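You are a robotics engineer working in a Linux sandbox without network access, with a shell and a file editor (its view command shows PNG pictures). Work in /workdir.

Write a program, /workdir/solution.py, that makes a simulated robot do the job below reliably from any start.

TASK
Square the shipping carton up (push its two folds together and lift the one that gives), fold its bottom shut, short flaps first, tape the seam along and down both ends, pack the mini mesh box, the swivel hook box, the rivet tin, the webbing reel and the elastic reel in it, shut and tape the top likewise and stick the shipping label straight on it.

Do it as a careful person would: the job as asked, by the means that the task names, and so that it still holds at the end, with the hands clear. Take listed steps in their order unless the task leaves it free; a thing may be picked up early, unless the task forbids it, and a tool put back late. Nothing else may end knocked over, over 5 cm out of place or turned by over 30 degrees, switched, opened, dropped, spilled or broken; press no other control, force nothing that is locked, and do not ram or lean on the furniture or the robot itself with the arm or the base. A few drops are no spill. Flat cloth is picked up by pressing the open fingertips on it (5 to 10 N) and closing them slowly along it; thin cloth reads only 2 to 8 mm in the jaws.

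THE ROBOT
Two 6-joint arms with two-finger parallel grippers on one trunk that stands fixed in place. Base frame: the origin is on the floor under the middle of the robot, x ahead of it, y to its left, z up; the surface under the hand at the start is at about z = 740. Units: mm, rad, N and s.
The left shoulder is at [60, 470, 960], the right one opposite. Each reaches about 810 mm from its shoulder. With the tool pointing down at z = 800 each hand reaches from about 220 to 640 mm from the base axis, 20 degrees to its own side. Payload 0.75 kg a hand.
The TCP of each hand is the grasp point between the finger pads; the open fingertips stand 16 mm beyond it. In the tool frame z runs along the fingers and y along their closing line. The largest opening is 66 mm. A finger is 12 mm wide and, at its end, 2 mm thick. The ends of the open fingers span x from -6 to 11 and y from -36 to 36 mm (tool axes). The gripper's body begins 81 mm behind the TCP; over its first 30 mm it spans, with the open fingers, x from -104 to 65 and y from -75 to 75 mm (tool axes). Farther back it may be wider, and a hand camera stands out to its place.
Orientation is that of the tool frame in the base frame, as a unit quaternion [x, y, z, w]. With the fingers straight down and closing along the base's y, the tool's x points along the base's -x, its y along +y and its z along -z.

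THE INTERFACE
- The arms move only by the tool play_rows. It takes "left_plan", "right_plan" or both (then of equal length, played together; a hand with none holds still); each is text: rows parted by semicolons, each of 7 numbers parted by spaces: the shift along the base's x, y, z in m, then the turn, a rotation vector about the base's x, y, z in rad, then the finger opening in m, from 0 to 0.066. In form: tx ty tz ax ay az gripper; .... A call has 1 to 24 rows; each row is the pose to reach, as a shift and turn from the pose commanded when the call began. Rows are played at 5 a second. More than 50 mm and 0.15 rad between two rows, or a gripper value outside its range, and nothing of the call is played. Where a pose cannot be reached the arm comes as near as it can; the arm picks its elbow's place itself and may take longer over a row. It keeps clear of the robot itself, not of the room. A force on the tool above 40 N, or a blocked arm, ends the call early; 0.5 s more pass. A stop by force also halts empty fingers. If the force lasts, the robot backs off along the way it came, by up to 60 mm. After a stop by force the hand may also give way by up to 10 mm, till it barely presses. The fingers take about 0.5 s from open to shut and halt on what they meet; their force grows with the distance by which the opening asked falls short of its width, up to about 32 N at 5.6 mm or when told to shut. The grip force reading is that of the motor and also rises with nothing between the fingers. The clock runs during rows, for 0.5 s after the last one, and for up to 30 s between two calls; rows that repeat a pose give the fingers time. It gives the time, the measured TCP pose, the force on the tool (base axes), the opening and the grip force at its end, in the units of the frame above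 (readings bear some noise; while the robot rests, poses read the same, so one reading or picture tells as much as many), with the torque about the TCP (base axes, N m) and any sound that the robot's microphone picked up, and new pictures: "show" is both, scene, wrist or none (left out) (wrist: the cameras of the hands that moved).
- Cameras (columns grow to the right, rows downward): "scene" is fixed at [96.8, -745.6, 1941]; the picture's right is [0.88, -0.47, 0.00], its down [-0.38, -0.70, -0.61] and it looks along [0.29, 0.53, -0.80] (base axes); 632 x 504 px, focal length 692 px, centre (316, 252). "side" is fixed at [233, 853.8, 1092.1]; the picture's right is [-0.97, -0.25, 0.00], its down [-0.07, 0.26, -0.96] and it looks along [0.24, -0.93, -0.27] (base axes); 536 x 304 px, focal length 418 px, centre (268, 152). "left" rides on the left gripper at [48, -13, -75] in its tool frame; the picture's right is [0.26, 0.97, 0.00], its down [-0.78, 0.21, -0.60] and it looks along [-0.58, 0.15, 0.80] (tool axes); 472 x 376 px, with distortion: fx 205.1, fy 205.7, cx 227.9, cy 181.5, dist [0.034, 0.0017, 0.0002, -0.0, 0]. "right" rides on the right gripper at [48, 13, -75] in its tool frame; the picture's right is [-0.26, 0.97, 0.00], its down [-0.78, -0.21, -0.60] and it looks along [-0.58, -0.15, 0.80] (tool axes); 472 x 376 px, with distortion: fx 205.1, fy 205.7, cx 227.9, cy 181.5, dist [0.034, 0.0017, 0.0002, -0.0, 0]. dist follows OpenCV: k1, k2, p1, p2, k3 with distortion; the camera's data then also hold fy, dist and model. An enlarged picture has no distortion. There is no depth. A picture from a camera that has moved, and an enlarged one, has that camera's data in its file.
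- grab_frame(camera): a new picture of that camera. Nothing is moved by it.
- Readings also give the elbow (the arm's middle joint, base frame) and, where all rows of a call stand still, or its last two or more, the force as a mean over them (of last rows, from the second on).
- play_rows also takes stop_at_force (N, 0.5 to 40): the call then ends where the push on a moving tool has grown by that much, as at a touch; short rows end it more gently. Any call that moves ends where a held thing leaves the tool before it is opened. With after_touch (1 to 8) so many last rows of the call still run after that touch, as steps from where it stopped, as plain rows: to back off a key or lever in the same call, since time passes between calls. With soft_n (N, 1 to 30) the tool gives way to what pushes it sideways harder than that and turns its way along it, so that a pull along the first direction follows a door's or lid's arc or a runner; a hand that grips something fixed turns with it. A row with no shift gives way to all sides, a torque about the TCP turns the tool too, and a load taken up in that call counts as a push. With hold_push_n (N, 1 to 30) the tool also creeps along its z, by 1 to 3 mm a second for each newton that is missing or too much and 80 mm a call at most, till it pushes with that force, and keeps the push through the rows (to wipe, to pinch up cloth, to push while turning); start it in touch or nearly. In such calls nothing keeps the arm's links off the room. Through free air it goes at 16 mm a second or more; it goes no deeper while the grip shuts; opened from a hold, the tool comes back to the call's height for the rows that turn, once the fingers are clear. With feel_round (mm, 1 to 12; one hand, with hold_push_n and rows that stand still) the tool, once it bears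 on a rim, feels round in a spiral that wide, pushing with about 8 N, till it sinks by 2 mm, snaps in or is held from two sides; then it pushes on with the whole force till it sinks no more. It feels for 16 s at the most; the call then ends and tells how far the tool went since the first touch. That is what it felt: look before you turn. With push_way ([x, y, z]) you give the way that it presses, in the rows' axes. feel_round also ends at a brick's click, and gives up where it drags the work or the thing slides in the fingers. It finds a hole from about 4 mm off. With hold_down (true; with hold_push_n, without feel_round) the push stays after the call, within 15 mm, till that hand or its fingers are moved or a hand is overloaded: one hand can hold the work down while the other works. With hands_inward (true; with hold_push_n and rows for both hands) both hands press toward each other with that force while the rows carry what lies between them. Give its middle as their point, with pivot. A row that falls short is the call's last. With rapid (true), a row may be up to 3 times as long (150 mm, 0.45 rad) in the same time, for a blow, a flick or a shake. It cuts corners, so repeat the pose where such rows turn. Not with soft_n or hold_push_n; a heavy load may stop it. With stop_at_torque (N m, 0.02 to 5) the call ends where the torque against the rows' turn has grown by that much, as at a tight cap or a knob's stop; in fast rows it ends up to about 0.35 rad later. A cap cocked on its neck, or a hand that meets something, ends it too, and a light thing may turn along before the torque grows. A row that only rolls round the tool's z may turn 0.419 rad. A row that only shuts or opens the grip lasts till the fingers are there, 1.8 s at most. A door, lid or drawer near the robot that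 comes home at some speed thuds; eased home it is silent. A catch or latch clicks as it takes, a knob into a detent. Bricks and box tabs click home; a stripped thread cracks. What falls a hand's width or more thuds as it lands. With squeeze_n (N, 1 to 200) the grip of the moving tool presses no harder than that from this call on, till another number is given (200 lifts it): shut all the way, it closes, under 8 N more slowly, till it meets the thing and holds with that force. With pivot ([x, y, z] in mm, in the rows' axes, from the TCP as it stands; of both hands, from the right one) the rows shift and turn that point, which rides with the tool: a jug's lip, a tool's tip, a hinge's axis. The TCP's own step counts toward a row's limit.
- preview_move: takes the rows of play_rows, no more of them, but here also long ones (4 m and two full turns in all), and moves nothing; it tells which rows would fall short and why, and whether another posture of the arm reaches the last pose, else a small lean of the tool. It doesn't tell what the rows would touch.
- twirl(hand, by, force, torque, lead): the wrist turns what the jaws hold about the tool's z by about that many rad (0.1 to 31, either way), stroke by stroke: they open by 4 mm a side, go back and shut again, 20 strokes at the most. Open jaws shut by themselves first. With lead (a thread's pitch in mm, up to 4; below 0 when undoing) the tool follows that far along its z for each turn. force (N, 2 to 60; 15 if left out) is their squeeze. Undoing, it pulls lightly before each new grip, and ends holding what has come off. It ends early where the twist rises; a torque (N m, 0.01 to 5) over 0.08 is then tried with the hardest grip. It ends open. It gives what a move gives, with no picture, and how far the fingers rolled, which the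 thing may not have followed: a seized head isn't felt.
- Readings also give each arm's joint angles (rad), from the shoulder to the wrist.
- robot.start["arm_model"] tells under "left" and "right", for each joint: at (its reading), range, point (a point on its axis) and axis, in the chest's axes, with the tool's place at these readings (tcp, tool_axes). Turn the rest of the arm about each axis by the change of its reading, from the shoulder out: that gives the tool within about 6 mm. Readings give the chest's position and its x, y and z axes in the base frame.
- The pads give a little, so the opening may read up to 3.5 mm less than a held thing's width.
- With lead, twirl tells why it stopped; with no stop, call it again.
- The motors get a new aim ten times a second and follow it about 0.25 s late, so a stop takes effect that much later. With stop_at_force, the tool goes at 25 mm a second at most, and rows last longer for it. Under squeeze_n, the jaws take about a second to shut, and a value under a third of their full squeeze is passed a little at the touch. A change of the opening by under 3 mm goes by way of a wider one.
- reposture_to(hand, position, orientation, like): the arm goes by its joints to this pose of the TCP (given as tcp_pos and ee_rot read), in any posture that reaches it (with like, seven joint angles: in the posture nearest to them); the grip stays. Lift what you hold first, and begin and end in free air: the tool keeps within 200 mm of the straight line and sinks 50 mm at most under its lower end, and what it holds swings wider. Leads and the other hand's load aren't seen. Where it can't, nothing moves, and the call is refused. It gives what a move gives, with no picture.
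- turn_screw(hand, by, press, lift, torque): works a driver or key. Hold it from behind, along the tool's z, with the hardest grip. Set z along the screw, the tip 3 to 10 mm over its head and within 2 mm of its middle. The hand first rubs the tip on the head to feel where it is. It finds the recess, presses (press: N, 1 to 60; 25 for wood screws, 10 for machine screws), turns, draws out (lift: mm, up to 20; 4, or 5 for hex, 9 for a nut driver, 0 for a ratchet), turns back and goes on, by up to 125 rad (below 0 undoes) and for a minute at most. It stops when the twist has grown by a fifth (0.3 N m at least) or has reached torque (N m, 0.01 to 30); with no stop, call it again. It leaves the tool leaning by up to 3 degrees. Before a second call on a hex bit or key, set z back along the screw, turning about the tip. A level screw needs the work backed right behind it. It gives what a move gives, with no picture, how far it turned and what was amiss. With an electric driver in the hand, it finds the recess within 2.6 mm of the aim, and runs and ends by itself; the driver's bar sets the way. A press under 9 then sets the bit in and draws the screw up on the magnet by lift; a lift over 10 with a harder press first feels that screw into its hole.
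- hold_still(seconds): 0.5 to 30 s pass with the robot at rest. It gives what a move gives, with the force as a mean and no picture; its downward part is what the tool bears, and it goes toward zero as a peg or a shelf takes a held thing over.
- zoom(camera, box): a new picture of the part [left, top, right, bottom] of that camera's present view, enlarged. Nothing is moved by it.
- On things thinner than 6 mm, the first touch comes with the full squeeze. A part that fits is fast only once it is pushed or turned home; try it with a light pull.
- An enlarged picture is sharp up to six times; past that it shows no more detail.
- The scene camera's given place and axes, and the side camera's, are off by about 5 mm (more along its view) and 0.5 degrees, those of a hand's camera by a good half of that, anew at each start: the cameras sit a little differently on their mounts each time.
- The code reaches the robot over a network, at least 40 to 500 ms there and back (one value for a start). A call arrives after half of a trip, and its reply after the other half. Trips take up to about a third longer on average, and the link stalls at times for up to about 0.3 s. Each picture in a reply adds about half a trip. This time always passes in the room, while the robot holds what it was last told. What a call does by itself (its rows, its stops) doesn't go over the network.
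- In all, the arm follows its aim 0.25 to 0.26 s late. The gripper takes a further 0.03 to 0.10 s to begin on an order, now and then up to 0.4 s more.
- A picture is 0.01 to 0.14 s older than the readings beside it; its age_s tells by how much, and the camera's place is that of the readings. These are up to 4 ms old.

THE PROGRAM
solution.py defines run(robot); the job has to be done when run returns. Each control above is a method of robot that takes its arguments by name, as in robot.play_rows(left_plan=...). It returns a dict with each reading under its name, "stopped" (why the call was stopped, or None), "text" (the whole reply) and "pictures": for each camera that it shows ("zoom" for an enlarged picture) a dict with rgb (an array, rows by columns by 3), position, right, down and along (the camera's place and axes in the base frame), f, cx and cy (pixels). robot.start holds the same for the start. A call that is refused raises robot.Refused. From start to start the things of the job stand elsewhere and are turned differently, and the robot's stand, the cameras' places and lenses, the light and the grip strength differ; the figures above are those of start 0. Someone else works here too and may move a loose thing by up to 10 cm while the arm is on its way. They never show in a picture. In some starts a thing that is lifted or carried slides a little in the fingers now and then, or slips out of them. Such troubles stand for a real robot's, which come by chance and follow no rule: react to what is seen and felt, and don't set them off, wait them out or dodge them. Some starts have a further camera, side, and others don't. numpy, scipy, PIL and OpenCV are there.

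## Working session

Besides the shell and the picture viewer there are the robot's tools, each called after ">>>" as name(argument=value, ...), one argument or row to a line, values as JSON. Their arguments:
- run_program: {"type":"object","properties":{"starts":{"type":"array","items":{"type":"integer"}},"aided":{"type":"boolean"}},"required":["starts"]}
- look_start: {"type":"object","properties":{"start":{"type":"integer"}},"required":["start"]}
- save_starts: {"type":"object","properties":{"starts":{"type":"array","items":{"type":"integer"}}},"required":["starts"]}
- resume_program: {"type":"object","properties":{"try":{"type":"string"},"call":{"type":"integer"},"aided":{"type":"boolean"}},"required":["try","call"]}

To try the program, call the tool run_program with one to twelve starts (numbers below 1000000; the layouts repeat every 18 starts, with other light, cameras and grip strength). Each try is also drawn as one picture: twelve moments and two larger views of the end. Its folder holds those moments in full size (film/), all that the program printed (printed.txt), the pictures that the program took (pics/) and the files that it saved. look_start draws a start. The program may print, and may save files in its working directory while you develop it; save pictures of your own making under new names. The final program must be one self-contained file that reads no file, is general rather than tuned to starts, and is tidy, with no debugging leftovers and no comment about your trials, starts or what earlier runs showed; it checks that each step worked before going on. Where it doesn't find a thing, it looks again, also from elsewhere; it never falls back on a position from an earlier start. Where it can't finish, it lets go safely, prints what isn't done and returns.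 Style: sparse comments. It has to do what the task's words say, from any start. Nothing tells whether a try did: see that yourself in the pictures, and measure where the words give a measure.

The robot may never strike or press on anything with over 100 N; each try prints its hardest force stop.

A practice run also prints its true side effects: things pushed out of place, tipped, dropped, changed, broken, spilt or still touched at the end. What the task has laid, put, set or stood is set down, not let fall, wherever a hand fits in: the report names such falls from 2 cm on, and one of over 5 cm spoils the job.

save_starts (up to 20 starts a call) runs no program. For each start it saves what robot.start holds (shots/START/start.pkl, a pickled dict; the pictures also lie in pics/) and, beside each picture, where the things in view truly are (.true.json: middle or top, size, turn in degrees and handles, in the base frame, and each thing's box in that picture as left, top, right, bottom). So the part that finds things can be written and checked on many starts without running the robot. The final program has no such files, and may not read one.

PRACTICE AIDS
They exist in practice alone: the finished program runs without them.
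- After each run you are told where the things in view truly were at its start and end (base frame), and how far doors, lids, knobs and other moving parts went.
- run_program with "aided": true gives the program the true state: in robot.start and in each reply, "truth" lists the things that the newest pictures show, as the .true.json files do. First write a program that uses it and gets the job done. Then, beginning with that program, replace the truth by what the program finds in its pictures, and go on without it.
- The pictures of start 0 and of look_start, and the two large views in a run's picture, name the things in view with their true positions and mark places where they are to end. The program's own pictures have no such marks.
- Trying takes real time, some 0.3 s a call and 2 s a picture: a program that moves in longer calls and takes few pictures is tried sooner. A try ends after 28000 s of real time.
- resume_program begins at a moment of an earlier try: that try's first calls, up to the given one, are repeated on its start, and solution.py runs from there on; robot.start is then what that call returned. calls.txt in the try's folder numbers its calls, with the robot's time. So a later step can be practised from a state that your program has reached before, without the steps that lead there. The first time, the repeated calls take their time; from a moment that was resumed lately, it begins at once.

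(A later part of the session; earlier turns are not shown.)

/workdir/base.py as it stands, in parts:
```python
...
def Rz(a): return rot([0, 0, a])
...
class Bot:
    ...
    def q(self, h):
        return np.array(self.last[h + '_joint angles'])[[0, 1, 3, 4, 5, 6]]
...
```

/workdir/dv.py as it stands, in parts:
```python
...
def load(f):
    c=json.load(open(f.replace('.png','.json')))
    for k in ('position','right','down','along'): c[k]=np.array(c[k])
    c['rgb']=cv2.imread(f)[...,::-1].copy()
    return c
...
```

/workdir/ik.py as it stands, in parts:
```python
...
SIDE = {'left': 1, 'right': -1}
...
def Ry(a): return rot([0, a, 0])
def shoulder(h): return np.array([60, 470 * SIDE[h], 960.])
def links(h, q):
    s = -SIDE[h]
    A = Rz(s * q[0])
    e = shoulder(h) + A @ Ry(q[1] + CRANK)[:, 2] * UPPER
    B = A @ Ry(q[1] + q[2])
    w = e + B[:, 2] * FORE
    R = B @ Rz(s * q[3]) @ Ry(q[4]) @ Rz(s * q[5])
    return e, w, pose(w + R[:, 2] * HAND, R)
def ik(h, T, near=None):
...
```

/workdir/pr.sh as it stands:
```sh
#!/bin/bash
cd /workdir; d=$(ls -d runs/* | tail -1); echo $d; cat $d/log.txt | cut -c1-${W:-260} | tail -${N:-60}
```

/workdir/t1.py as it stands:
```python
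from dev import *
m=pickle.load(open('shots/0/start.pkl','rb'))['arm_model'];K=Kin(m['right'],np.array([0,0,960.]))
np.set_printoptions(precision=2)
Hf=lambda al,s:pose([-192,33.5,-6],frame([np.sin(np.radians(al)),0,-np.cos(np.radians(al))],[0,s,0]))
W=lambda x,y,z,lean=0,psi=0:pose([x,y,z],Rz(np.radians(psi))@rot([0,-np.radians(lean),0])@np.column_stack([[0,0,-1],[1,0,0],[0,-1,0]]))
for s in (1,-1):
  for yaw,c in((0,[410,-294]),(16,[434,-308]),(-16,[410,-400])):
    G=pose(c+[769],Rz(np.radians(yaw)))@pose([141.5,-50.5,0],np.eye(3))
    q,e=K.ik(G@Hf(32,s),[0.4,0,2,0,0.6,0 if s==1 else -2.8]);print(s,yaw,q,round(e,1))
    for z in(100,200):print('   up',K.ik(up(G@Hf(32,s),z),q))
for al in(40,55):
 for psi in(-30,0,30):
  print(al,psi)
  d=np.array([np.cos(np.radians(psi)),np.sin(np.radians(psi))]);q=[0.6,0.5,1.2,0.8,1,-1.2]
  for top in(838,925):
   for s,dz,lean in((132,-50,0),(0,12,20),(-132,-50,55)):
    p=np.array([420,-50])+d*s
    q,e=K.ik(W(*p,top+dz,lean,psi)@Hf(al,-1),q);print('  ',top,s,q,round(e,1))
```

>>> run_program(
  starts=[13,2],
)

```text
start 13: the program ran to its end; ended at 120 s after 70 calls; force stops 0; side effects: none; picture: runs/021_start13/film.png
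truly, at the start (base frame, mm): shipping carton middle [465.0, 38.0, 742.0], turned -100.0 degrees; mini mesh box middle [406.0, 343.0, 762.0], turned 97.0 degrees; shipping carton inside top [421.0, 46.0, 828.0], turned -100.0 degrees; swivel hook box middle [496.0, 309.0, 757.0], turned 97.0 degrees; rivet tin middle [484.0, 410.0, 756.0], turned 97.0 degrees; webbing reel middle [583.0, 314.0, 759.0], turned 97.0 degrees; elastic reel middle [571.0, 413.0, 765.0], turned 97.0 degrees; shipping label middle [672.0, -316.0, 815.0], turned -122.0 degrees; picking tray middle [496.0, 354.0, 746.0], turned 97.0 degrees; shipping carton back bottom flap middle [342.0, -112.0, 752.0], turned to 0.0 degrees (shut 90.0, open 0.0); shipping carton front bottom flap middle [373.0, 55.0, 742.0], turned to 0.0 degrees (shut 90.0, open 0.0); shipping carton back wall middle [435.0, -129.0, 752.0], turned to 178.0 degrees (shut 90.0, open 0.0); shipping carton left bottom flap middle [383.0, 89.0, 749.0], turned to 0.0 degrees (shut 90.0, open 0.0); shipping carton left wall middle [471.0, 73.0, 749.0], turned to 2.0 degrees (shut 90.0, open 0.0); shipping carton left top flap middle [560.0, 57.0, 749.0], turned to 0.0 degrees (shut 90.0, open 0.0); shipping carton back top flap middle [527.0, -146.0, 752.0], turned to 0.0 degrees (shut 90.0, open 0.0)
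truly, at the end (base frame, mm): shipping carton middle [465.0, 38.0, 742.0], turned -100.0 degrees; mini mesh box middle [406.0, 343.0, 762.0], turned 97.0 degrees; shipping carton inside top [421.0, 46.0, 828.0], turned -100.0 degrees; swivel hook box middle [496.0, 309.0, 757.0], turned 97.0 degrees; rivet tin middle [484.0, 410.0, 756.0], turned 97.0 degrees; webbing reel middle [583.0, 314.0, 759.0], turned 97.0 degrees; elastic reel middle [571.0, 413.0, 765.0], turned 97.0 degrees; shipping label middle [672.0, -316.0, 815.0], turned -122.0 degrees; shipping carton back top flap middle [527.0, -146.0, 752.0], turned to 0.0 degrees (shut 90.0, open 0.0); shipping carton right top flap middle [517.0, -179.0, 745.0], turned to -0.0 degrees (shut 90.0, open 0.0); picking tray middle [496.0, 354.0, 746.0], turned 97.0 degrees; shipping carton back wall middle [435.0, -129.0, 752.0], turned to 178.0 degrees (shut 90.0, open 0.0); blue tape gun middle [433.0, -377.0, 769.0], turned -5.0 degrees; label feeder middle [695.0, -330.0, 777.0], turned -122.0 degrees; shipping carton back bottom flap middle [342.0, -112.0, 752.0], turned to 0.0 degrees (shut 90.0, open 0.0); shipping carton front top flap middle [557.0, 22.0, 742.0], turned to 0.0 degrees (shut 90.0, open 0.0)
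truly, parts that move: shipping carton back bottom flap turns from 90 (shut) to 0 (open) degrees: 0 at the start, 0 to 0 on the way, 0 at the end; shipping carton front bottom flap turns from 90 (shut) to 0 (open) degrees: 0 at the start, 0 to 0 on the way, 0 at the end; shipping carton back wall turns from 90 (shut) to 0 (open) degrees: 178 at the start, 178 to 178 on the way, 178 at the end; shipping carton left bottom flap turns from 90 (shut) to 0 (open) degrees: 0 at the start, 0 to 0 on the way, 0 at the end; shipping carton left wall turns from 90 (shut) to 0 (open) degrees: 2 at the start, 2 to 2 on the way, 2 at the end; shipping carton left top flap turns from 90 (shut) to 0 (open) degrees: 0 at the start, 0 to 0 on the way, 0 at the end; shipping carton back top flap turns from 90 (shut) to 0 (open) degrees: 0 at the start, 0 to 0 on the way, 0 at the end; shipping carton front top flap turns from 90 (shut) to 0 (open) degrees: 0 at the start, 0 to 0 on the way, 0 at the end

start 2: the program ran to its end; ended at 118 s after 70 calls; force stops 0; side effects: none; picture: runs/021_start2/film.png
truly, at the start (base frame, mm): shipping carton middle [436.0, 31.0, 742.0], turned -89.0 degrees; mini mesh box middle [652.0, 328.0, 762.0], turned -90.0 degrees; shipping carton inside top [392.0, 30.0, 828.0], turned -89.0 degrees; swivel hook box middle [567.0, 372.0, 757.0], turned -90.0 degrees; rivet tin middle [567.0, 270.0, 756.0], turned -90.0 degrees; webbing reel middle [480.0, 377.0, 759.0], turned -90.0 degrees; elastic reel middle [480.0, 277.0, 765.0], turned -90.0 degrees; shipping label middle [646.0, -401.0, 815.0], turned -83.0 degrees; shipping carton back bottom flap middle [345.0, -141.0, 752.0], turned to 0.0 degrees (shut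 90.0, open 0.0); shipping carton right bottom flap middle [350.0, -176.0, 745.0], turned to -0.0 degrees (shut 90.0, open 0.0); shipping carton back wall middle [439.0, -139.0, 752.0], turned to 178.0 degrees (shut 90.0, open 0.0); shipping carton front bottom flap middle [342.0, 29.0, 742.0], turned to 0.0 degrees (shut 90.0, open 0.0); shipping carton right wall middle [440.0, -174.0, 745.0], turned to 2.0 degrees (shut 90.0, open 0.0); shipping carton left bottom flap middle [346.0, 65.0, 749.0], turned to 0.0 degrees (shut 90.0, open 0.0); shipping carton left wall middle [436.0, 66.0, 749.0], turned to 2.0 degrees (shut 90.0, open 0.0); shipping carton back top flap middle [533.0, -137.0, 752.0], turned to 0.0 degrees (shut 90.0, open 0.0)
truly, at the end (base frame, mm): shipping carton middle [436.0, 31.0, 742.0], turned -89.0 degrees; mini mesh box middle [652.0, 328.0, 762.0], turned -90.0 degrees; shipping carton inside top [392.0, 30.0, 828.0], turned -89.0 degrees; swivel hook box middle [567.0, 372.0, 757.0], turned -90.0 degrees; rivet tin middle [567.0, 270.0, 756.0], turned -90.0 degrees; webbing reel middle [480.0, 377.0, 759.0], turned -90.0 degrees; elastic reel middle [480.0, 277.0, 765.0], turned -90.0 degrees; shipping label middle [646.0, -401.0, 815.0], turned -83.0 degrees; shipping carton back bottom flap middle [345.0, -141.0, 752.0], turned to 0.0 degrees (shut 90.0, open 0.0); shipping carton right bottom flap middle [350.0, -176.0, 745.0], turned to -0.0 degrees (shut 90.0, open 0.0); shipping carton back wall middle [439.0, -139.0, 752.0], turned to 178.0 degrees (shut 90.0, open 0.0); shipping carton right wall middle [440.0, -174.0, 745.0], turned to 2.0 degrees (shut 90.0, open 0.0); shipping carton front bottom flap middle [342.0, 29.0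, 742.0], turned to 0.0 degrees (shut 90.0, open 0.0); shipping carton right top flap middle [530.0, -173.0, 745.0], turned to -0.0 degrees (shut 90.0, open 0.0); shipping carton back top flap middle [533.0, -137.0, 752.0], turned to 0.0 degrees (shut 90.0, open 0.0); blue tape gun middle [414.0, -403.0, 769.0], turned 16.0 degrees
truly, parts that move: shipping carton back bottom flap turns from 90 (shut) to 0 (open) degrees: 0 at the start, 0 to 0 on the way, 0 at the end; shipping carton right bottom flap turns from 90 (shut) to 0 (open) degrees: -0 at the start, -0 to -0 on the way, -0 at the end; shipping carton back wall turns from 90 (shut) to 0 (open) degrees: 178 at the start, 178 to 178 on the way, 178 at the end; shipping carton front bottom flap turns from 90 (shut) to 0 (open) degrees: 0 at the start, 0 to 0 on the way, 0 at the end; shipping carton right wall turns from 90 (shut) to 0 (open) degrees: 2 at the start, 2 to 2 on the way, 2 at the end; shipping carton left bottom flap turns from 90 (shut) to 0 (open) degrees: 0 at the start, 0 to 0 on the way, 0 at the end; shipping carton left wall turns from 90 (shut) to 0 (open) degrees: 2 at the start, 2 to 2 on the way, 2 at the end; shipping carton back top flap turns from 90 (shut) to 0 (open) degrees: 0 at the start, 0 to 0 on the way, 0 at the end
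```

```bash
cd /workdir; cat > fr.py <<'E'
from dev import *
import glob,sys
def recs(d):
    f=open(d+'/track.pkl','rb');o=[]
    while True:
        try:o.append(pickle.load(f))
        except EOFError:return o
if __name__=='__main__':
  for d in sorted(glob.glob('runs/*'))[-2:]:
    for h in SIDE:
        R=[r for r in recs(d) if r['h']==h]
        E=np.array([ik(h,r['rows'][-1],r['q'])-r['q'] for r in R]);D=np.array([r['q']-r['q0'] for r in R])
        print(d,h)
        for j in range(6):
            p,n=D[:,j]>.006,D[:,j]<-.006
            print('  ',j,'up %.1f+-%.1f  down %.1f+-%.1f'%(1e3*E[p,j].mean(),1e3*E[p,j].std(),1e3*E[n,j].mean(),1e3*E[n,j].std()),p.sum(),n.sum())
E
python3 fr.py
```

```text
runs/021_start13 left
   0 up 0.7+-10.4  down -4.5+-11.1 23 18
   1 up 6.4+-12.8  down -22.2+-10.9 33 21
   2 up 19.5+-10.8  down 0.7+-11.6 22 22
   3 up -0.3+-22.1  down -4.9+-21.5 26 30
   4 up -1.2+-17.6  down -14.5+-16.3 26 31
   5 up 12.4+-27.7  down 6.0+-24.6 33 30
runs/021_start13 right
   0 up 6.8+-6.2  down 4.3+-4.6 29 18
   1 up 3.6+-8.6  down -26.1+-15.5 18 26
   2 up 30.1+-25.0  down 19.7+-25.3 22 20
   3 up -9.8+-14.3  down -20.5+-19.0 23 31
   4 up -15.8+-14.1  down -30.9+-23.0 28 27
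   5 up 17.9+-21.1  down 19.9+-18.4 28 31
runs/021_start2 left
   0 up 5.5+-9.5  down 2.3+-8.7 24 26
   1 up 15.0+-12.5  down -0.7+-12.9 19 29
   2 up 8.1+-6.5  down -7.5+-9.4 22 25
   3 up -4.5+-26.2  down -25.3+-27.3 27 28
   4 up 11.8+-10.0  down 1.5+-18.2 26 30
   5 up 29.3+-35.7  down 28.5+-29.4 24 31
runs/021_start2 right
   0 up 6.0+-6.7  down 1.5+-5.8 24 23
   1 up 6.2+-13.0  down -19.6+-15.1 19 21
   2 up 21.1+-18.2  down 14.7+-19.5 20 20
   3 up -11.4+-18.8  down -14.7+-14.9 33 28
   4 up -20.5+-18.3  down -26.3+-19.1 27 25
   5 up 17.8+-17.4  down 6.6+-12.5 30 28
```

```bash
cd /workdir; python3 -c "
from fr import *
R=[r for r in recs('runs/021_start2') if r['h']=='left']
for r in R[:32]:
    T=links('left',r['q'])[2];C=r['rows'][-1]
    print(len(r['rows']),((ik('left',C,r['q'])-r['q'])*1e3).round().astype(int),((r['q']-r['q0'])*1e3).round().astype(int),(C-T)[:3,3].round(),np.array(r['F']).round())
"
```

```text
6 [-1 19 -6 -4  8 -5] [-150  318  100    2  140 -162] [ 0.  1. -5.] [ 0. -2.  2.]
2 [ -2  11 -11  -5   4   2] [ -7   8 -13 -58  17  -5] [ 3.  0. -1.] [-7.  4. -1.]
6 [ -2 -16  -8  -7   2  -3] [ -13  -19  -71  -35   67 -213] [3. 1. 8.] [ 1.  0. -4.]
5 [ -1 -11 -12  -7  -5  -1] [ -5  -2 -18  -7  -4  -5] [ 4. -1.  6.] [-1. -1. -2.]
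1 [ 0 -5 -1 -7  2  4] [-10   0   2  -8  -5  -7] [0. 1. 2.] [ 4. -2.  0.]
16 [ -1 -22  -8   0 -10   5] [   3 -186  -57 -158 -335  563] [ 2. -1. 12.] [ 2. -1. -3.]
2 [ -4 -18  -9   7   0  -1] [ -2 -11 -28  51  -9 -19] [ 0.  1. 11.] [ 1.  0. -3.]
5 [ -1 -17   5   4   1   0] [ 142 -160   69   23   -7  -33] [-3.  2.  5.] [ 6. -5.  3.]
8 [ 2  5  5 -1  4  0] [ 12  38  16 -12   4 -56] [-1.  0. -4.] [0. 0. 1.]
1 [ 3  5  7 -1  5 -2] [ 3  0  5 -2  7 -5] [-2.  0. -4.] [ 1. -1.  2.]
9 [ -1  13 -15  -6   9   4] [-219  407 -134 -386  403 -182] [ 2.  0. -1.] [-6.  5. -1.]
2 [  0   2 -18  -5  10  12] [  6   1 -38 -24  29   0] [ 2. -1.  5.] [-4.  2. -2.]
4 [ -3 -18   3   1  10  19] [ 109 -176   83  -88   18  224] [-3.  3.  7.] [ 8. -4.  0.]
5 [ -1   0 -10  11  10  12] [ 8 -2  0 28 80 -2] [-1. -1.  2.] [-3.  2. -2.]
1 [-5  3 -4 10 -2 13] [-7  0  0 11 -2  0] [ 1. -0. -1.] [-3.  1. -1.]
11 [  8   0   4 -13  -4  16] [  46  -42  480   77 -558 -738] [ 1. -1.  0.] [ 4. -4.  0.]
2 [ 1 -6  3 -9  5 23] [-5 -5 11 38 12 12] [-0.  1.  3.] [ 5. -4. -2.]
4 [  7  -5 -12  -1   6  14] [  5 -66  -9 183 164 239] [ 2. -3.  4.] [ 0.  0. -5.]
3 [  7  -3 -11 -15   3   9] [ 21   0  -7 -64  18 -43] [ 3. -2.  4.] [ 0. -1. -4.]
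1 [ 6  6 -7 -8  0 19] [  7   0 -10  -2   1  -4] [ 2. -2.  0.] [-3.  3. -2.]
12 [  7  19  -3 -15  12  22] [ 481  112  120 -820 -359  339] [-0. -2. -3.] [-1. -1.  2.]
2 [  3  -5 -12  -3  11  27] [-10  -9  -2 106 -46  22] [ 1. -3.  6.] [ 1. -2. -3.]
5 [  6  -7 -14 -14  19  24] [  24  -19  -66 -129  117   11] [ 0. -3. 11.] [ 1.  0. -4.]
3 [  5  -7 -15  -6  18  27] [ 13  -2  -7  10   4 -93] [-0. -2.  9.] [ 1. -0. -3.]
1 [  5  -6 -15 -12  11  22] [  0  -7 -12   0 -11  -3] [ 1. -4. 10.] [ 0. -1. -4.]
16 [ 12   2   8 -25  12  39] [ 202 -412  445  -14 -364 -107] [-1. -0.  1.] [ 0. -6. -0.]
2 [  7   2  -5 -23  15  43] [-10 -17   0 -10  -6  13] [ 1. -2.  5.] [-1. -0. -2.]
3 [ 10  25 -15 -17  15  34] [ 26 139 -37  -4   0 155] [ 0. -6. -1.] [-2.  4.  2.]
5 [  3  18  -7 -17  17  33] [-11   5  -5  60  25 -26] [ 2. -1. -1.] [ 0.  2. -1.]
1 [  7  17 -11 -20  15  38] [  0   0   0   0   0 -28] [ 1. -4.  1.] [-1.  2. -2.]
9 [  4  30   6 -19  15  37] [-499   67   92  -23  368 -262] [ 0.  1. -4.] [0. 0. 1.]
3 [ 1 34  6 -9 16 46] [-17   9  44  -2  21  51] [-1.  3. -6.] [-0. -0.  2.]
```

```bash
cd /workdir; cat >> ik.py <<'E'
def jacobian(h, q):
    s = -SIDE[h]
    e, w, T = links(h, q)
    A = Rz(s * q[0]); B = A @ Ry(q[1] + q[2])
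    axes = [s * A[:, 2], A[:, 1], A[:, 1], s * B[:, 2], (B @ Rz(s * q[3]))[:, 1], s * T[:3, 2]]
    at = [shoulder(h), shoulder(h), e, w, w, w]
    return np.array([np.r_[np.cross(a, T[:3, 3] - p) / 1000, a] for a, p in zip(axes, at)]).T
E
python3 -c "
from fr import *
np.set_printoptions(precision=2)
for d in ('runs/021_start2','runs/021_start13'):
  for h in SIDE:
    R=[r for r in recs(d) if r['h']==h]
    E=np.array([ik(h,r['rows'][-1],r['q'])-r['q'] for r in R]);D=np.array([r['q']-r['q0'] for r in R])
    tau=-np.array([jacobian(h,r['q']).T@np.r_[r['F'],r['M']] for r in R])
    print(d,h)
    for j in range(6):
        sm=np.arange(1,70)%5!=0
        de,dt=np.diff(E[:,j])[sm],np.diff(tau[:,j])[sm]
        k=(de@dt)/(dt@dt);res=np.diff(E[:,j])-k*np.diff(tau[:,j])
        p,n=D[:,j]>.006,D[:,j]<-.006
        print('  ',j,'kp %.0f res small %.1f big %.1f | tau up %.2f+-%.2f down %.2f+-%.2f'%(1/k,1e3*res[sm].std(),1e3*res[~sm].std(),tau[p,j].mean(),tau[p,j].std(),tau[n,j].mean(),tau[n,j].std()), (1e3*(E[:,j]-k*tau[:,j]))[::8].round())
"
```

```text
runs/021_start2 left
   0 kp 3263 res small 3.0 big 12.0 | tau up -0.07+-0.43 down 0.01+-0.43 [-0.  2.  1.  5. -0.  9. 11. 23. -1.]
   1 kp 105 res small 8.6 big 10.3 | tau up 0.37+-0.39 down -0.61+-0.63 [10. -2. -4. 12. 22. 19.  3. 26.  6.]
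   2 kp 175 res small 4.6 big 6.8 | tau up 1.10+-0.67 down -0.86+-0.68 [-11.   1.  -7. -10.  -5.   2.  10.   2.   3.]
   3 kp -1045 res small 8.0 big 29.1 | tau up -0.08+-0.24 down -0.01+-0.27 [ -4.  -1.  -9. -13. -11. -38. -58. -56.  -2.]
   4 kp 380 res small 7.3 big 15.3 | tau up 0.26+-0.68 down 0.07+-0.55 [ 8.  4.  1. 10. -2. 21.  0. 29. -5.]
   5 kp 79 res small 7.4 big 33.7 | tau up 0.01+-0.04 down -0.02+-0.05 [-4.  0. 23. 22. 32. 60. 53. 79.  7.]
runs/021_start2 right
   0 kp 483 res small 3.6 big 5.3 | tau up 0.07+-0.43 down -0.06+-0.48 [ 4. -5.  3.  5.  7.  5. -2. 14. 10.]
   1 kp 155 res small 14.5 big 17.2 | tau up 0.12+-0.68 down -0.55+-0.70 [-15.  14.   8.  -3.   3. -47. -19.   2. -12.]
   2 kp 242 res small 6.6 big 22.5 | tau up 1.50+-0.75 down -1.40+-0.91 [-1. -4. 13.  6.  8. 43. 48. 10. 27.]
   3 kp 106 res small 6.9 big 20.2 | tau up 0.08+-0.16 down -0.06+-0.19 [-20.   9. -11. -13. -22.  -2.  19. -29. -44.]
   4 kp 90250 res small 7.0 big 18.9 | tau up -0.00+-1.10 down 0.37+-1.09 [ -2.  -6.  -5.  -7. -17. -56. -52. -28. -40.]
   5 kp 21 res small 6.8 big 24.5 | tau up 0.02+-0.03 down -0.01+-0.03 [ 13.   4.  16.  13.  -1.  -1. -16.  31.  43.]
runs/021_start13 left
   0 kp 361 res small 4.7 big 9.1 | tau up 0.08+-0.42 down -0.12+-0.30 [ 5.  0. -6. -5. -7. 12.  9. 11. -3.]
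   1 kp 114 res small 9.4 big 18.6 | tau up 0.08+-0.53 down -0.53+-0.54 [  1.  12. -21.  -6. -19.  -3.  16.  12. -32.]
   2 kp 212 res small 6.6 big 11.6 | tau up 1.08+-0.87 down -1.02+-1.16 [ 7.  1.  1. 29. 16.  2.  5.  7.  9.]
   3 kp 153 res small 6.7 big 28.2 | tau up 0.04+-0.19 down -0.12+-0.22 [ -6.   9.  17.   8.  29. -14. -21. -43.  23.]
   4 kp -8139 res small 6.5 big 12.5 | tau up 0.03+-0.92 down 0.01+-0.83 [  1.   5. -10. -43. -20.  23.  23.  19. -19.]
   5 kp 33 res small 6.5 big 27.8 | tau up 0.01+-0.04 down -0.01+-0.03 [ -8. -12. -19.   1. -31.  32.  41.  59.  -9.]
runs/021_start13 right
   0 kp -936 res small 4.1 big 7.7 | tau up -0.07+-0.59 down 0.17+-0.51 [-3. -3. 14.  7.  9. -2. -2. 11. -2.]
   1 kp 126 res small 10.6 big 20.0 | tau up 0.26+-0.60 down -0.61+-0.76 [-34.   3.  -8. -11. -71. -43. -35. -16.  -6.]
   2 kp 254 res small 6.5 big 32.0 | tau up 1.30+-1.26 down -0.96+-1.22 [26.  9. -5. 18. 91. 35. 30.  9. -3.]
   3 kp 311 res small 6.6 big 25.7 | tau up -0.04+-0.20 down -0.17+-0.30 [  4.  -6. -20. -45. -19.  11.   7. -17.   7.]
   4 kp -1471 res small 7.3 big 21.9 | tau up 0.09+-0.87 down 0.34+-1.02 [-10.  -1.  -9. -10. -69. -41. -48.  -4.  -1.]
   5 kp -54 res small 7.4 big 28.6 | tau up 0.00+-0.03 down -0.01+-0.03 [ -3.  27.   0.  49.  38.   3.  -2.  -1. -21.]
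```

```bash
cd /workdir; python3 -c "
from fr import *
for d in ('runs/021_start2','runs/021_start13'):
  for h in SIDE:
    R=[r for r in recs(d) if r['h']==h]
    Q=np.array([r['q'] for r in R]);QC=np.array([ik(h,r['rows'][-1],r['q']) for r in R]);E=QC-Q
    D=np.array([r['q']-r['q0'] for r in R])
    D2=np.array([qc-ik(h,([r['c0']]+r['rows'])[max(0,len(r['rows'])-3)],r['q']) for r,qc in zip(R,QC)])
    S=np.where((abs(D)>.004)&(D*D2>0),np.sign(D),0);o=''
    for j in range(6):
        i=np.array([k for k in range(1,70) if k%5 and S[k,j]*S[k-1,j]<0]);x=(E[i,j]-E[i-1,j])*S[i,j]/2*1e3
        i2=np.array([k for k in range(1,70) if k%5 and S[k,j]*S[k-1,j]>0]);y=(E[i2,j]-E[i2-1,j])*1e3
        o+=' |%d d=%.1f+-%.1f same %.1f'%(j,x.mean(),x.std(),y.std())
        if j==1: reach=np.array([np.hypot(*(links(h,q)[1]-shoulder(h))[:2]) for q in Q[i]]);o+=' slope %.3f r %.0f'%(np.polyfit(reach,x,1)[0],reach.mean())
    print(d[-3:],h[0],o)
"; tail -3 runs/021_start2/calls.txt | cut -c1-300
```

```text
rt2 l  |0 d=1.7+-1.0 same 2.0 |1 d=7.5+-3.1 same 4.0 slope 0.030 r 227 |2 d=7.5+-2.2 same 2.9 |3 d=4.1+-1.9 same 6.7 |4 d=4.7+-3.0 same 3.8 |5 d=1.9+-2.9 same 6.9
rt2 r  |0 d=2.2+-1.0 same 2.2 |1 d=13.8+-3.8 same 3.0 slope 0.068 r 390 |2 d=7.1+-4.2 same 6.7 |3 d=3.7+-3.2 same 4.6 |4 d=3.0+-2.0 same 6.9 |5 d=3.5+-2.6 same 5.2
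t13 l  |0 d=2.7+-1.3 same 3.5 |1 d=9.8+-3.7 same 4.9 slope 0.022 r 290 |2 d=7.4+-2.8 same 4.9 |3 d=2.3+-3.0 same 6.1 |4 d=2.2+-2.3 same 5.7 |5 d=1.3+-2.7 same 7.5
t13 r  |0 d=2.4+-1.6 same 2.6 |1 d=13.0+-4.7 same 3.5 slope -0.076 r 446 |2 d=2.7+-3.9 same 7.5 |3 d=3.2+-1.8 same 4.1 |4 d=2.8+-2.3 same 5.7 |5 d=2.8+-2.8 same 3.5
68 114.8 s play_rows
69 116.9 s play_rows
70 117.7 s play_rows
```

```bash
cd /workdir; mkdir -p src old; mv base.py ik.py dev.py sq.py t1.py fr.py old/; cat > src/a_geom.py <<'E'
"""Squares a flat carton, tapes its bottom, packs it, tapes its top and labels it."""
import cv2
import numpy as np
from scipy.optimize import least_squares
from scipy.spatial.transform import Rotation

TABLE = 740.
X, Y, Z = np.eye(3)
rad, deg = np.radians, np.degrees
norm, inv = np.linalg.norm, np.linalg.inv


class Failed(Exception):
    pass


# ---------------------------------------------------------------- geometry

def unit(v):
    return np.asarray(v, float) / norm(v)


def rot(v):
    return Rotation.from_rotvec(v).as_matrix()


def rotvec(R):
    return Rotation.from_matrix(R[:3, :3]).as_rotvec()


def Ry(a):
    c, s = np.cos(a), np.sin(a)
    return np.array([[c, 0, s], [0, 1, 0], [-s, 0, c]])


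def Rz(a):
    c, s = np.cos(a), np.sin(a)
    return np.array([[c, -s, 0], [s, c, 0], [0, 0, 1]])


def wrap(a, period=2 * np.pi):
    return (a + period / 2) % period - period / 2


def pose(p=(0, 0, 0), R=np.eye(3)):
    T = np.eye(4)
    T[:3, :3], T[:3, 3] = R, p
    return T


def flat(x, y, yaw, z=TABLE):
    return pose([x, y, z], Rz(yaw))


def heading(T):
    return np.arctan2(T[1, 0], T[0, 0])


def apply(T, P):
    return np.asarray(P, float) @ T[:3, :3].T + T[:3, 3]


def frame(z, y):
    z = unit(z)
    x = unit(np.cross(y, z))
    return np.column_stack([x, np.cross(z, x), z])


def tips(p, R):
    """Tool pose with the point between the fingertips at p."""
    return pose(np.asarray(p, float) - 16 * R[:, 2], R)


def shift(T, d):
    return pose(T[:3, 3] + d, T[:3, :3])


def up(T, z):
    return shift(T, Z * z)


def back(T, d):
    return shift(T, -d * T[:3, 2])


def apart(A, B):
    return norm(B[:3, 3] - A[:3, 3]), norm(rotvec(B[:3, :3] @ A[:3, :3].T))


def blend(A, B, t):
    return pose(A[:3, 3] + t * (B[:3, 3] - A[:3, 3]), rot(t * rotvec(B[:3, :3] @ A[:3, :3].T)) @ A[:3, :3])


# ---------------------------------------------------------------- kinematics

SIDE = {'left': 1, 'right': -1}
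LIMITS = np.array([[-3.05, 3.05], [-1.815, 1.22], [0.035, 3.107], [-3.05, 3.05], [-1.83, 2.2], [-3.05, 3.05]])
UPPER, FORE, HAND, CRANK = 305.9, 300., 200., 0.1974


def shoulder(h):
    return np.array([60, 470 * SIDE[h], 960.])


def links(h, q):
    """Elbow, wrist and tool pose at the joint angles q."""
    s = -SIDE[h]
    A = Rz(s * q[0])
    elbow = shoulder(h) + A @ Ry(q[1] + CRANK)[:, 2] * UPPER
    B = A @ Ry(q[1] + q[2])
    wrist = elbow + B[:, 2] * FORE
    R = B @ Rz(s * q[3]) @ Ry(q[4]) @ Rz(s * q[5])
    return elbow, wrist, pose(wrist + R[:, 2] * HAND, R)


def fk(h, q):
    return links(h, q)[2]


def ik(h, T, near=(0, 0, 0, 0, 1, 0)):
    s = -SIDE[h]
    d = T[:3, 3] - T[:3, 2] * HAND - shoulder(h)
    n = norm(d)
    if not 60 < n < UPPER + FORE - 1:
        return None
    turn, lean = np.arctan2(d[1], d[0]), np.arctan2(np.hypot(d[0], d[1]), d[2])
    a = lean - np.arccos((UPPER ** 2 + n * n - FORE ** 2) / (2 * UPPER * n))
    f = lean + np.arccos((FORE ** 2 + n * n - UPPER ** 2) / (2 * FORE * n))
    M = (Rz(turn) @ Ry(f)).T @ T[:3, :3]
    both = [np.array([s * turn, a - CRANK, f - a + CRANK, s * np.arctan2(k * M[1, 2], k * M[0, 2]),
                      k * np.arccos(np.clip(M[2, 2], -1, 1)), s * np.arctan2(k * M[2, 1], -k * M[2, 0])]) for k in (1, -1)]
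    return min(both, key=lambda q: np.abs(q - near)[3:5].sum())


def ease(h, q):
    """How far a posture is from the joint limits, full stretch and a straight wrist (rad)."""
    if q is None:
        return -1.
    return min((q - LIMITS[:, 0]).min(), (LIMITS[:, 1] - q).min(), q[2] - CRANK - .2, abs(q[4]) - .15)


def trace(h, q, poses):
    """The last posture and the least ease on the straight way through these poses."""
    worst, last = 9., fk(h, q)
    for T in poses:
        d, a = apart(last, T)
        n = int(max(d / 30, a / .12)) + 1
        for i in range(n):
            nxt = ik(h, blend(last, T, (i + 1) / n), q)
            if nxt is None or np.abs(nxt - q).max() > 1:
                return q, -1.
            q, worst = nxt, min(worst, ease(h, nxt))
        last = T
    return q, worst
E
cat > src/b_motion.py <<'E'


# ---------------------------------------------------------------- motion

def friction(h, q):
    """How far each joint trails its command (rad)."""
    reach = norm((links(h, q)[1] - shoulder(h))[:2])
    return np.array([2.2, 1 + .029 * reach, 7, 3.5, 3.2, 2.4]) / 1000


class Arms:
    """Moves the hands by absolute poses and makes up for the joints' friction."""

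    def __init__(self, robot):
        self.robot, self.last = robot, robot.start
        self.grip = {h: min(66., self.width(h)) for h in SIDE}
        self.rest()

    def rest(self):
        self.cmd = {h: self.tcp(h) for h in SIDE}
        self.goal = dict(self.cmd)
        self.drag = {h: np.zeros(6) for h in SIDE}

    def tcp(self, h):
        return pose(self.last[h + '_tcp_pos'], Rotation.from_quat(self.last[h + '_ee_rot']).as_matrix())

    def q(self, h):
        return np.delete(self.last[h + '_joint angles'], 2)

    def width(self, h):
        return self.last[h + '_grip_width']

    def lag(self, h):
        return self.tcp(h)[:3, 3] - self.goal[h][:3, 3]

    def play(self, rows, grips, **options):
        fine, last = [], self.cmd
        for row in rows:
            n = 1 + int(max(max(d / 48, a / .145) for d, a in (apart(last[h], T) for h, T in row.items())))
            fine += [{h: blend(last[h], T, (i + 1) / n) for h, T in row.items()} for i in range(n)]
            last = row
        for part in np.array_split(fine, (len(fine) + 23) // 24):
            plans = {h + '_plan': ';'.join(' '.join('%.5f' % v for v in np.r_[
                (row[h][:3, 3] - self.cmd[h][:3, 3]) / 1000, rotvec(row[h] @ inv(self.cmd[h])), grips[h] / 1000])
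                for row in part) for h in grips}
            self.last = self.robot.play_rows(**plans, **options)
            self.grip.update(grips)
            if self.last['stopped']:
                self.rest()
                return False
            self.cmd = {**self.cmd, **part[-1]}
        return True

    def move(self, left=None, right=None, gl=None, gr=None, step=40., turn=.13, hold=0, press=(), **options):
        """Goes through the poses given for each hand. The hands named in press are meant to end short of them."""
        paths, grips = {}, {}
        for h, T, g in (('left', left, gl), ('right', right, gr)):
            if T is not None or g is not None:
                paths[h] = T if isinstance(T, list) else [self.goal[h] if T is None else T]
                grips[h] = self.grip[h] if g is None else g
        before = {h: self.q(h) for h in paths}
        last = {h: self.goal[h] for h in paths}
        q = {h: ik(h, last[h], before[h]) for h in paths}
        q = {h: before[h] if q[h] is None else q[h] for h in paths}
        drag, rows = dict(self.drag), []
        for k in range(max(map(len, paths.values()))):
            nxt = {h: path[min(k, len(path) - 1)] for h, path in paths.items()}
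            n = 1 + int(max(max(d / step, a / turn) for d, a in (apart(last[h], nxt[h]) for h in paths)) - 1e-3)
            for i in range(n):
                row = {}
                for h in paths:
                    new = ik(h, blend(last[h], nxt[h], (i + 1) / n), q[h])
                    if new is None or np.abs(new - q[h]).max() > 2 or (new < LIMITS[:, 0]).any() or (new > LIMITS[:, 1]).any():
                        raise Failed('the %s hand cannot reach %s' % (h, nxt[h][:3, 3].round()))
                    drag[h] = np.clip(drag[h] + (new - q[h]) / .002, -1, 1)
                    q[h], row[h] = new, fk(h, new + drag[h] * friction(h, new))
                rows.append(row)
            last = nxt
        if not self.play(rows + rows[-1:] * hold, grips, **options):
            return False
        self.goal.update(last)
        self.drag = drag
        for h in paths:
            if h not in press:
                self.anchor(h, before[h])
        return True

    def anchor(self, h, before):
        """Takes the commanded pose anew from the readings, as relative moves drift."""
        q = self.q(h)
        band, aim = friction(h, q), ik(h, self.cmd[h], q)
        drag = self.drag[h] if aim is None else np.clip((aim - q) / band, -1, 1)
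        slid = (np.abs(self.drag[h]) == 1) & (np.abs(q - before) > .004)
        self.drag[h] = np.where(slid, self.drag[h], drag)
        self.cmd[h], self.goal[h] = fk(h, q + self.drag[h] * band), self.tcp(h)

    def settle(self, left=None, right=None, tol=1.8, tries=3, **options):
        for _ in range(tries):
            off = {h: T for h, T in (('left', left), ('right', right))
                   if T is not None and np.any(np.array(apart(T, self.tcp(h))) > [tol, .02])}
            if not off or not self.move(**off, **options):
                break

    def swing(self, h, T, like=(0, 0, 0, 0, 1, 0)):
        """Goes to a pose through free air, by the joints where the straight way is awkward."""
        q = ik(h, T, like)
        if q is None:
            raise Failed('the %s hand cannot reach %s' % (h, T[:3, 3].round()))
        end, least = trace(h, self.q(h), [T])
        if least > .02 and np.abs(end - q).max() < .1:
            return self.move(**{h: T})
        before = self.q(h)
        self.last = self.robot.reposture_to(hand=h, position=list(T[:3, 3]), like=list(np.insert(q, 2, 0)),
                                            orientation=list(Rotation.from_matrix(T[:3, :3]).as_quat()))
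        if self.last['stopped']:
            self.rest()
            return False
        self.cmd[h], self.drag[h] = T, np.sign(q - before)
        self.anchor(h, before)
        return True
E
cat > build.py <<'E'
import glob,sys
src=''.join(open(f).read() for f in sorted(glob.glob('/workdir/src/*.py')))
open('/workdir/lib.py','w').write(src)
if len(sys.argv)>1: open('/workdir/solution.py','w').write(src)
E
cat > dev.py <<'E'
import os,pickle,traceback
os.system('python3 /workdir/build.py') if not os.environ.get('NOBUILD') and os.getcwd()=='/workdir' else None
from lib import *
import lib
np.set_printoptions(precision=1,suppress=True,linewidth=200)
def log(*a): print(*a,file=open('log.txt','a'))
def cframe(c): return flat(*c['centre'][:2],rad(c['yaw']))
class Mixin:
    def devinit(s):
        s.watch=['carton'];s.T={};s.S={};s.up(s.robot.start)
        if s.robot.start['clock']>1:
            d=pickle.load(open('/workdir/resume.pkl','rb'));T=s.T;s.__dict__.update(d);s.T={**s.T,**T};log('resumed')
    def up(s,r):
        s.now={t['name'].replace('shipping carton ','').replace('shipping ',''):t for t in r.get('truth') or []};s.T.update(s.now)
    def snap(s,tag='',cams=('scene',)):
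        seen={}
        for c in cams: s.up(s.robot.grab_frame(camera=c));seen.update(s.now)
        s.now=seen;o=f'[{tag}] t={s.last["clock"]} '
        for n,t in sorted(seen.items()):
            if 'now' in t:
                if 'flap' not in n or abs(t['now'])>1.5: o+=''.join(w[0] for w in n.split()).upper()+f'={t["now"]:.0f} '
            elif n in s.watch: o+=f'{n}{np.array(t.get("centre",t.get("top"))).astype(int)}y{t.get("yaw")}t{t.get("tilt")} '
        log(o)
    def st(s,hs=('left','right'),ref=None):
        o=''
        for h in hs:
            T=s.tcp(h);C=(ref or s.goal)[h]
            o+=f'{h[0]} p{T[:3,3].round()} e{T[:3,3]-C[:3,3]} r{deg(apart(T,C)[1]):.1f} F{np.array(s.last[h+"_wrist_force"]).round()} g{s.width(h)} | '
        log('   ',o)
    def mark(s,tag):
        s.last=s.robot.hold_still(seconds=0.5)
        pickle.dump({k:v for k,v in s.__dict__.items() if k not in('robot','last')},open(f'mark_{tag}.pkl','wb'));log('MARK',tag,'t',s.last['clock'],'call',s.robot._n-1)
    def play(s,*a,**k):
        ok=super().play(*a,**k)
        if not ok: log('STOP',s.last['clock'],str(s.last['stopped'])[:120])
        return ok
    def zoomat(b,h,p,r):
        if h in SIDE or h not in b.S: b.S[h]=b.robot.grab_frame(camera=h)['pictures'][h]
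        c=b.S[h];d=np.array(p)-c['position'];z=d@c['along'];u=c['cx']+c['f']*(d@c['right'])/z;v=c['cy']+c['f']*(d@c['down'])/z
        k=c['f']*r/z;H,W=c['rgb'].shape[:2]
        try: r=b.robot.zoom(camera=h,box=[int(x) for x in np.clip([u-k*1.25,v-k,u+k*1.25,v+k],0,[W,H,W,H])]);b.up(r);return r['pictures']['zoom']
        except b.robot.Refused as e: log('zoom refused',e)
class Dev(Mixin,Arms):
    def __init__(s,robot): super().__init__(robot);s.devinit()
def guard(f):
    def run(robot):
        try: f(robot)
        except Exception: log(traceback.format_exc()[-900:])
    return run
def gun_truth(g,R0):
    d=unit(np.array(g['centre'])-g['handles'][0]);e=unit([93,17,0])
    f=lambda r:np.r_[(rot(r)@R0)@e-d,np.arccos((rot(r)@R0)[2,2])-np.radians(g['tilt']),0.05*r]
    R=rot(least_squares(f,np.zeros(3)).x)@R0
    return pose(np.array(g['centre'])+R@[141.5,-50.5,0],R)
E
cat > sq.py <<'E'
from dev import *
def fork(th,t,w,push=0,down=0):
    th,t=rad(th),rad(t)
    R=np.array([122+170*np.cos(th),0,12-8*min(1,th/1.2)+170*np.sin(th)])
    a=w/np.cos(t) if th<np.pi/2-t else w*np.cos(t)+w*np.sin(t)/np.tan(th)
    e=np.array([np.cos(t),0,-np.sin(t)])
    return tips(R+[-a-push,0,-down]+e*w/2,frame([-np.sin(t),0,-np.cos(t)],-e))
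def stop(tau,u,z):
    tau=rad(tau)
    return tips([u-6*np.cos(tau),0,z+6*np.sin(tau)],frame([np.sin(tau),0,-np.cos(tau)],[0,1,0]))
E
python3 build.py; cat > solution.py <<'E'
import sys
sys.path.insert(0,'/workdir')
from sq import *
@guard
def run(robot):
    b=Dev(robot);C=cframe(b.T['carton']);w=50;both=('left','right')
    l0,r0=C@stop(20,-130,0),C@fork(0,20,w,-10,0)
    r0=up(r0,TABLE-apply(r0,[0,-w/2-2,16])[2])
    b.move(left=up(l0,120),right=up(r0,120),gl=40,gr=w);b.st(ref=dict(left=up(l0,120),right=up(r0,120)))
    ref=dict(left=up(l0,20),right=up(r0,20));b.move(**ref);b.st(ref=ref);b.settle(**ref);b.st(ref=ref)
    b.move(left=up(l0,-8),right=up(r0,-8),step=5,press=both);b.st()
    dl,dr=b.lag('left')[2]-8,b.lag('right')[2]-8;log(dl,dr)
    L=lambda *a,C=C:up(C@stop(*a),dl);R=lambda *a,C=C:up(C@fork(*a),dr)
    b.move(right=up(r0,dr+4),step=5);b.st(ref=dict(left=l0,right=up(r0,dr+4)))
    b.move(right=R(0,20,w,16,-9),step=4,press=both);b.st();b.snap('push')
    tt=lambda th:np.interp(th,[0,20,60,90,180],[20,20,40,45,0])
    for ths in ([4,8,12,16],[20,25,30],[35,40,45],[50,55]):
        b.move(right=[R(t,tt(t),w,26,np.interp(t,[0,30,50],[-9,0,4])) for t in ths],step=6,turn=.05,press=both);b.st();b.snap(ths[-1])
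    b.S.update(C=C,dl=dl,dr=dr);b.mark('55')
E
```

```text
(no output)
```

>>> run_program(
  starts=[13],
  aided=true,
)

```text
start 13: the program ran to its end; ended at 22 s after 17 calls; force stops 0; side effects: order carton left is still touched; order carton right is still touched; order carton back is still touched; picture: runs/022_start13/film.png
truly, at the start (base frame, mm): shipping carton middle [465.0, 38.0, 742.0], turned -100.0 degrees; mini mesh box middle [406.0, 343.0, 762.0], turned 97.0 degrees; shipping carton inside top [421.0, 46.0, 828.0], turned -100.0 degrees; swivel hook box middle [496.0, 309.0, 757.0], turned 97.0 degrees; rivet tin middle [484.0, 410.0, 756.0], turned 97.0 degrees; webbing reel middle [583.0, 314.0, 759.0], turned 97.0 degrees; elastic reel middle [571.0, 413.0, 765.0], turned 97.0 degrees; shipping label middle [672.0, -316.0, 815.0], turned -122.0 degrees; picking tray middle [496.0, 354.0, 746.0], turned 97.0 degrees; shipping carton back bottom flap middle [342.0, -112.0, 752.0], turned to 0.0 degrees (shut 90.0, open 0.0); shipping carton front bottom flap middle [373.0, 55.0, 742.0], turned to 0.0 degrees (shut 90.0, open 0.0); shipping carton back wall middle [435.0, -129.0, 752.0], turned to 178.0 degrees (shut 90.0, open 0.0); shipping carton left bottom flap middle [383.0, 89.0, 749.0], turned to 0.0 degrees (shut 90.0, open 0.0); shipping carton left wall middle [471.0, 73.0, 749.0], turned to 2.0 degrees (shut 90.0, open 0.0); shipping carton left top flap middle [560.0, 57.0, 749.0], turned to 0.0 degrees (shut 90.0, open 0.0); shipping carton back top flap middle [527.0, -146.0, 752.0], turned to 0.0 degrees (shut 90.0, open 0.0)
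truly, at the end (base frame, mm): shipping carton middle [483.0, 67.0, 791.0], turned -97.0 degrees; mini mesh box middle [406.0, 343.0, 762.0], turned 97.0 degrees; shipping carton inside top [444.0, 109.0, 870.0], turned -97.0 degrees; swivel hook box middle [496.0, 309.0, 757.0], turned 97.0 degrees; rivet tin middle [484.0, 410.0, 756.0], turned 97.0 degrees; webbing reel middle [583.0, 314.0, 759.0], turned 97.0 degrees; elastic reel middle [571.0, 413.0, 765.0], turned 97.0 degrees; shipping label middle [672.0, -316.0, 815.0], turned -122.0 degrees; shipping carton back wall middle [464.0, -82.0, 871.0], turned to 178.0 degrees (shut 90.0, open 0.0); shipping carton left wall middle [488.0, 102.0, 783.0], turned to 2.0 degrees (shut 90.0, open 0.0); shipping carton back bottom flap middle [371.0, -70.0, 871.0], turned to 0.0 degrees (shut 90.0, open 0.0); shipping carton right top flap middle [548.0, -128.0, 879.0], turned to -0.0 degrees (shut 90.0, open 0.0); shipping carton back top flap middle [557.0, -94.0, 871.0], turned to 0.0 degrees (shut 90.0, open 0.0); shipping carton left top flap middle [577.0, 90.0, 783.0], turned to 0.0 degrees (shut 90.0, open 0.0); shipping carton left bottom flap middle [399.0, 114.0, 783.0], turned to -0.5 degrees (shut 90.0, open 0.0); shipping carton front top flap middle [576.0, 55.0, 791.0], turned to 0.0 degrees (shut 90.0, open 0.0)
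truly, parts that move: shipping carton back bottom flap turns from 90 (shut) to 0 (open) degrees: 0 at the start, 0 to 0 on the way, 0 at the end; shipping carton front bottom flap turns from 90 (shut) to 0 (open) degrees: 0 at the start, 0 to 0 on the way, 0 at the end; shipping carton back wall turns from 90 (shut) to 0 (open) degrees: 178 at the start, 178 to 178 on the way, 178 at the end; shipping carton left bottom flap turns from 90 (shut) to 0 (open) degrees: 0 at the start, -0.5 to 0 on the way, -0.5 at the end; shipping carton left wall turns from 90 (shut) to 0 (open) degrees: 2 at the start, 2 to 2 on the way, 2 at the end; shipping carton left top flap turns from 90 (shut) to 0 (open) degrees: 0 at the start, 0 to 0 on the way, 0 at the end; shipping carton back top flap turns from 90 (shut) to 0 (open) degrees: 0 at the start, 0 to 0 on the way, 0 at the end; shipping carton right top flap turns from 90 (shut) to 0 (open) degrees: -0 at the start, -0 to -0 on the way, -0 at the end
```

```bash
cd /workdir; ./pr.sh
```

```text
runs/022_start13
    l p[488. 178. 871.] e[-1.4  1.4 -6.5] r2.2 F[-8.  3.  0.] g39.9 | r p[ 415. -237.  886.] e[-2.1 -1.7  1.8] r0.7 F[2. 1. 3.] g49.8 | 
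    l p[486. 179. 779.] e[-3.   2.2  2.2] r0.3 F[ 2. -1.  2.] g39.9 | r p[ 412. -234.  785.] e[-4.9  1.4  1. ] r0.2 F[ 2. -0.  2.] g49.8 | 
    l p[489. 177. 777.] e[-0.2 -0.1 -0.3] r0.1 F[-7.  4.  1.] g39.9 | r p[ 416. -235.  783.] e[-0.6  0.2 -1. ] r0.4 F[ 1.  0. -4.] g49.8 | 
    l p[491. 177. 757.] e[ 1.5 -0.2  7.6] r0.6 F[-9.  6. 12.] g40.6 | r p[ 420. -237.  766.] e[ 3.  -1.2  9.7] r1.1 F[-4. -3. 21.] g49.5 | 
-0.3872027925284556 1.7303741976323863
    l p[491. 177. 757.] e[ 1.7 -0.1 -0.3] r0.7 F[-9.  7. 15.] g41.3 | r p[ 417. -238.  770.] e[ 0.5 -2.8  0.2] r0.2 F[ 5.  1. -5.] g49.8 | 
    l p[492. 177. 757.] e[ 2.5 -0.3  7.7] r0.9 F[-6.  4. 12.] g40.8 | r p[ 424. -219.  768.] e[ 3.1 -9.1 -1.1] r1.2 F[-7. -6.  3.] g50.6 | 
[push] t=11.2 BW=178 carton[468  49 742]y-100.0t0 LW=2 
    l p[492. 177. 757.] e[ 2.8 -0.1  7.7] r0.9 F[-6.  5. 12.] g40.8 | r p[ 435. -216.  803.] e[ 10.4 -22.8  -6.3] r2.5 F[ -1. -11.  -4.] g51.3 | 
[16] t=13.6 BW=178 carton[471  49 752]y-99.0t5 LW=2 
    l p[494. 179. 757.] e[4.1 1.8 7.7] r1.0 F[-8.  8. 15.] g41.2 | r p[ 447. -213.  831.] e[ 19.5 -37.1  -7.8] r3.4 F[  0. -18.  -1.] g52.6 | 
[30] t=15.9 BW=178 carton[475  52 760]y-97.0t8 LW=2 RW=2 
    l p[503. 193. 757.] e[13.3 15.7  7.7] r2.0 F[-5.  9. 15.] g40.9 | r p[ 441. -157.  865.] e[  8.8 -11.   -0.5] r2.1 F[-1. -3. -3.] g61.2 | 
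[45] t=18.5 BW=178 carton[481  69 779]y-99.0t18 LW=2 RW=2 
    l p[501. 186. 757.] e[11.3  9.4  7.9] r1.8 F[-3.  6. 11.] g40.2 | r p[ 452. -133.  882.] e[ 14.6 -11.2   2.4] r2.3 F[ -5. -11.   8.] g47.1 | 
[55] t=20.4 BW=178 carton[484  67 790]y-97.0t24 LW=2 
MARK 55 t 21.6 call 17
```

```bash
cd /workdir; cat > solution.py <<'E'
import sys
sys.path.insert(0,'/workdir')
from sq import *
def side(t,u,z):
    t=rad(t);return tips([u+6*np.cos(t),0,z+6*np.sin(t)],frame([-np.sin(t),0,-np.cos(t)],[0,-1,0]))
def edge(t,u,z,w=40):
    t=rad(t);e=np.array([np.cos(t),0,-np.sin(t)])
    return tips(np.array([u,0,z])-e*w/2,frame([-np.sin(t),0,-np.cos(t)],-e))
@guard
def run(robot):
    b=Dev(robot);both=('left','right')
    for name,tau,f,t,h in (('side20 h3',20,side,20,3),('side20 h7',20,side,20,7),('edge25 h10',20,edge,25,10),('edge25 h3',20,edge,25,3),('L8 side20 h7',8,side,20,7),('L32 side20 h7',32,side,20,7),('side3 h3',20,side,3,3)):
        C=cframe(b.T['carton']);log('==',name)
        l0,r0=C@stop(tau,-129,0),C@f(t,302,0)
        b.move(left=[up(b.tcp('left'),30),up(l0,50),up(l0,18)],right=[up(b.tcp('right'),30),up(r0,50),up(r0,18)],gl=40,gr=40);b.settle(left=up(l0,18),right=up(r0,18))
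        b.move(left=up(l0,-8),right=up(r0,-7),step=7,press=both)
        dr=b.lag('right')[2]-7;R=lambda u,z:up(C@f(t,u,z),dr)
        b.move(right=R(302,h+1),step=5)
        b.move(right=R(272,h),step=5,press=both);b.st(['right'])
        b.move(right=[R(266,h+15),R(258,h+45)],step=5,press=both);b.st();b.snap('up')
        b.move(right=[R(275,h+20),R(300,h+2)],step=8);b.snap('down')
E
```

```text
(no output)
```

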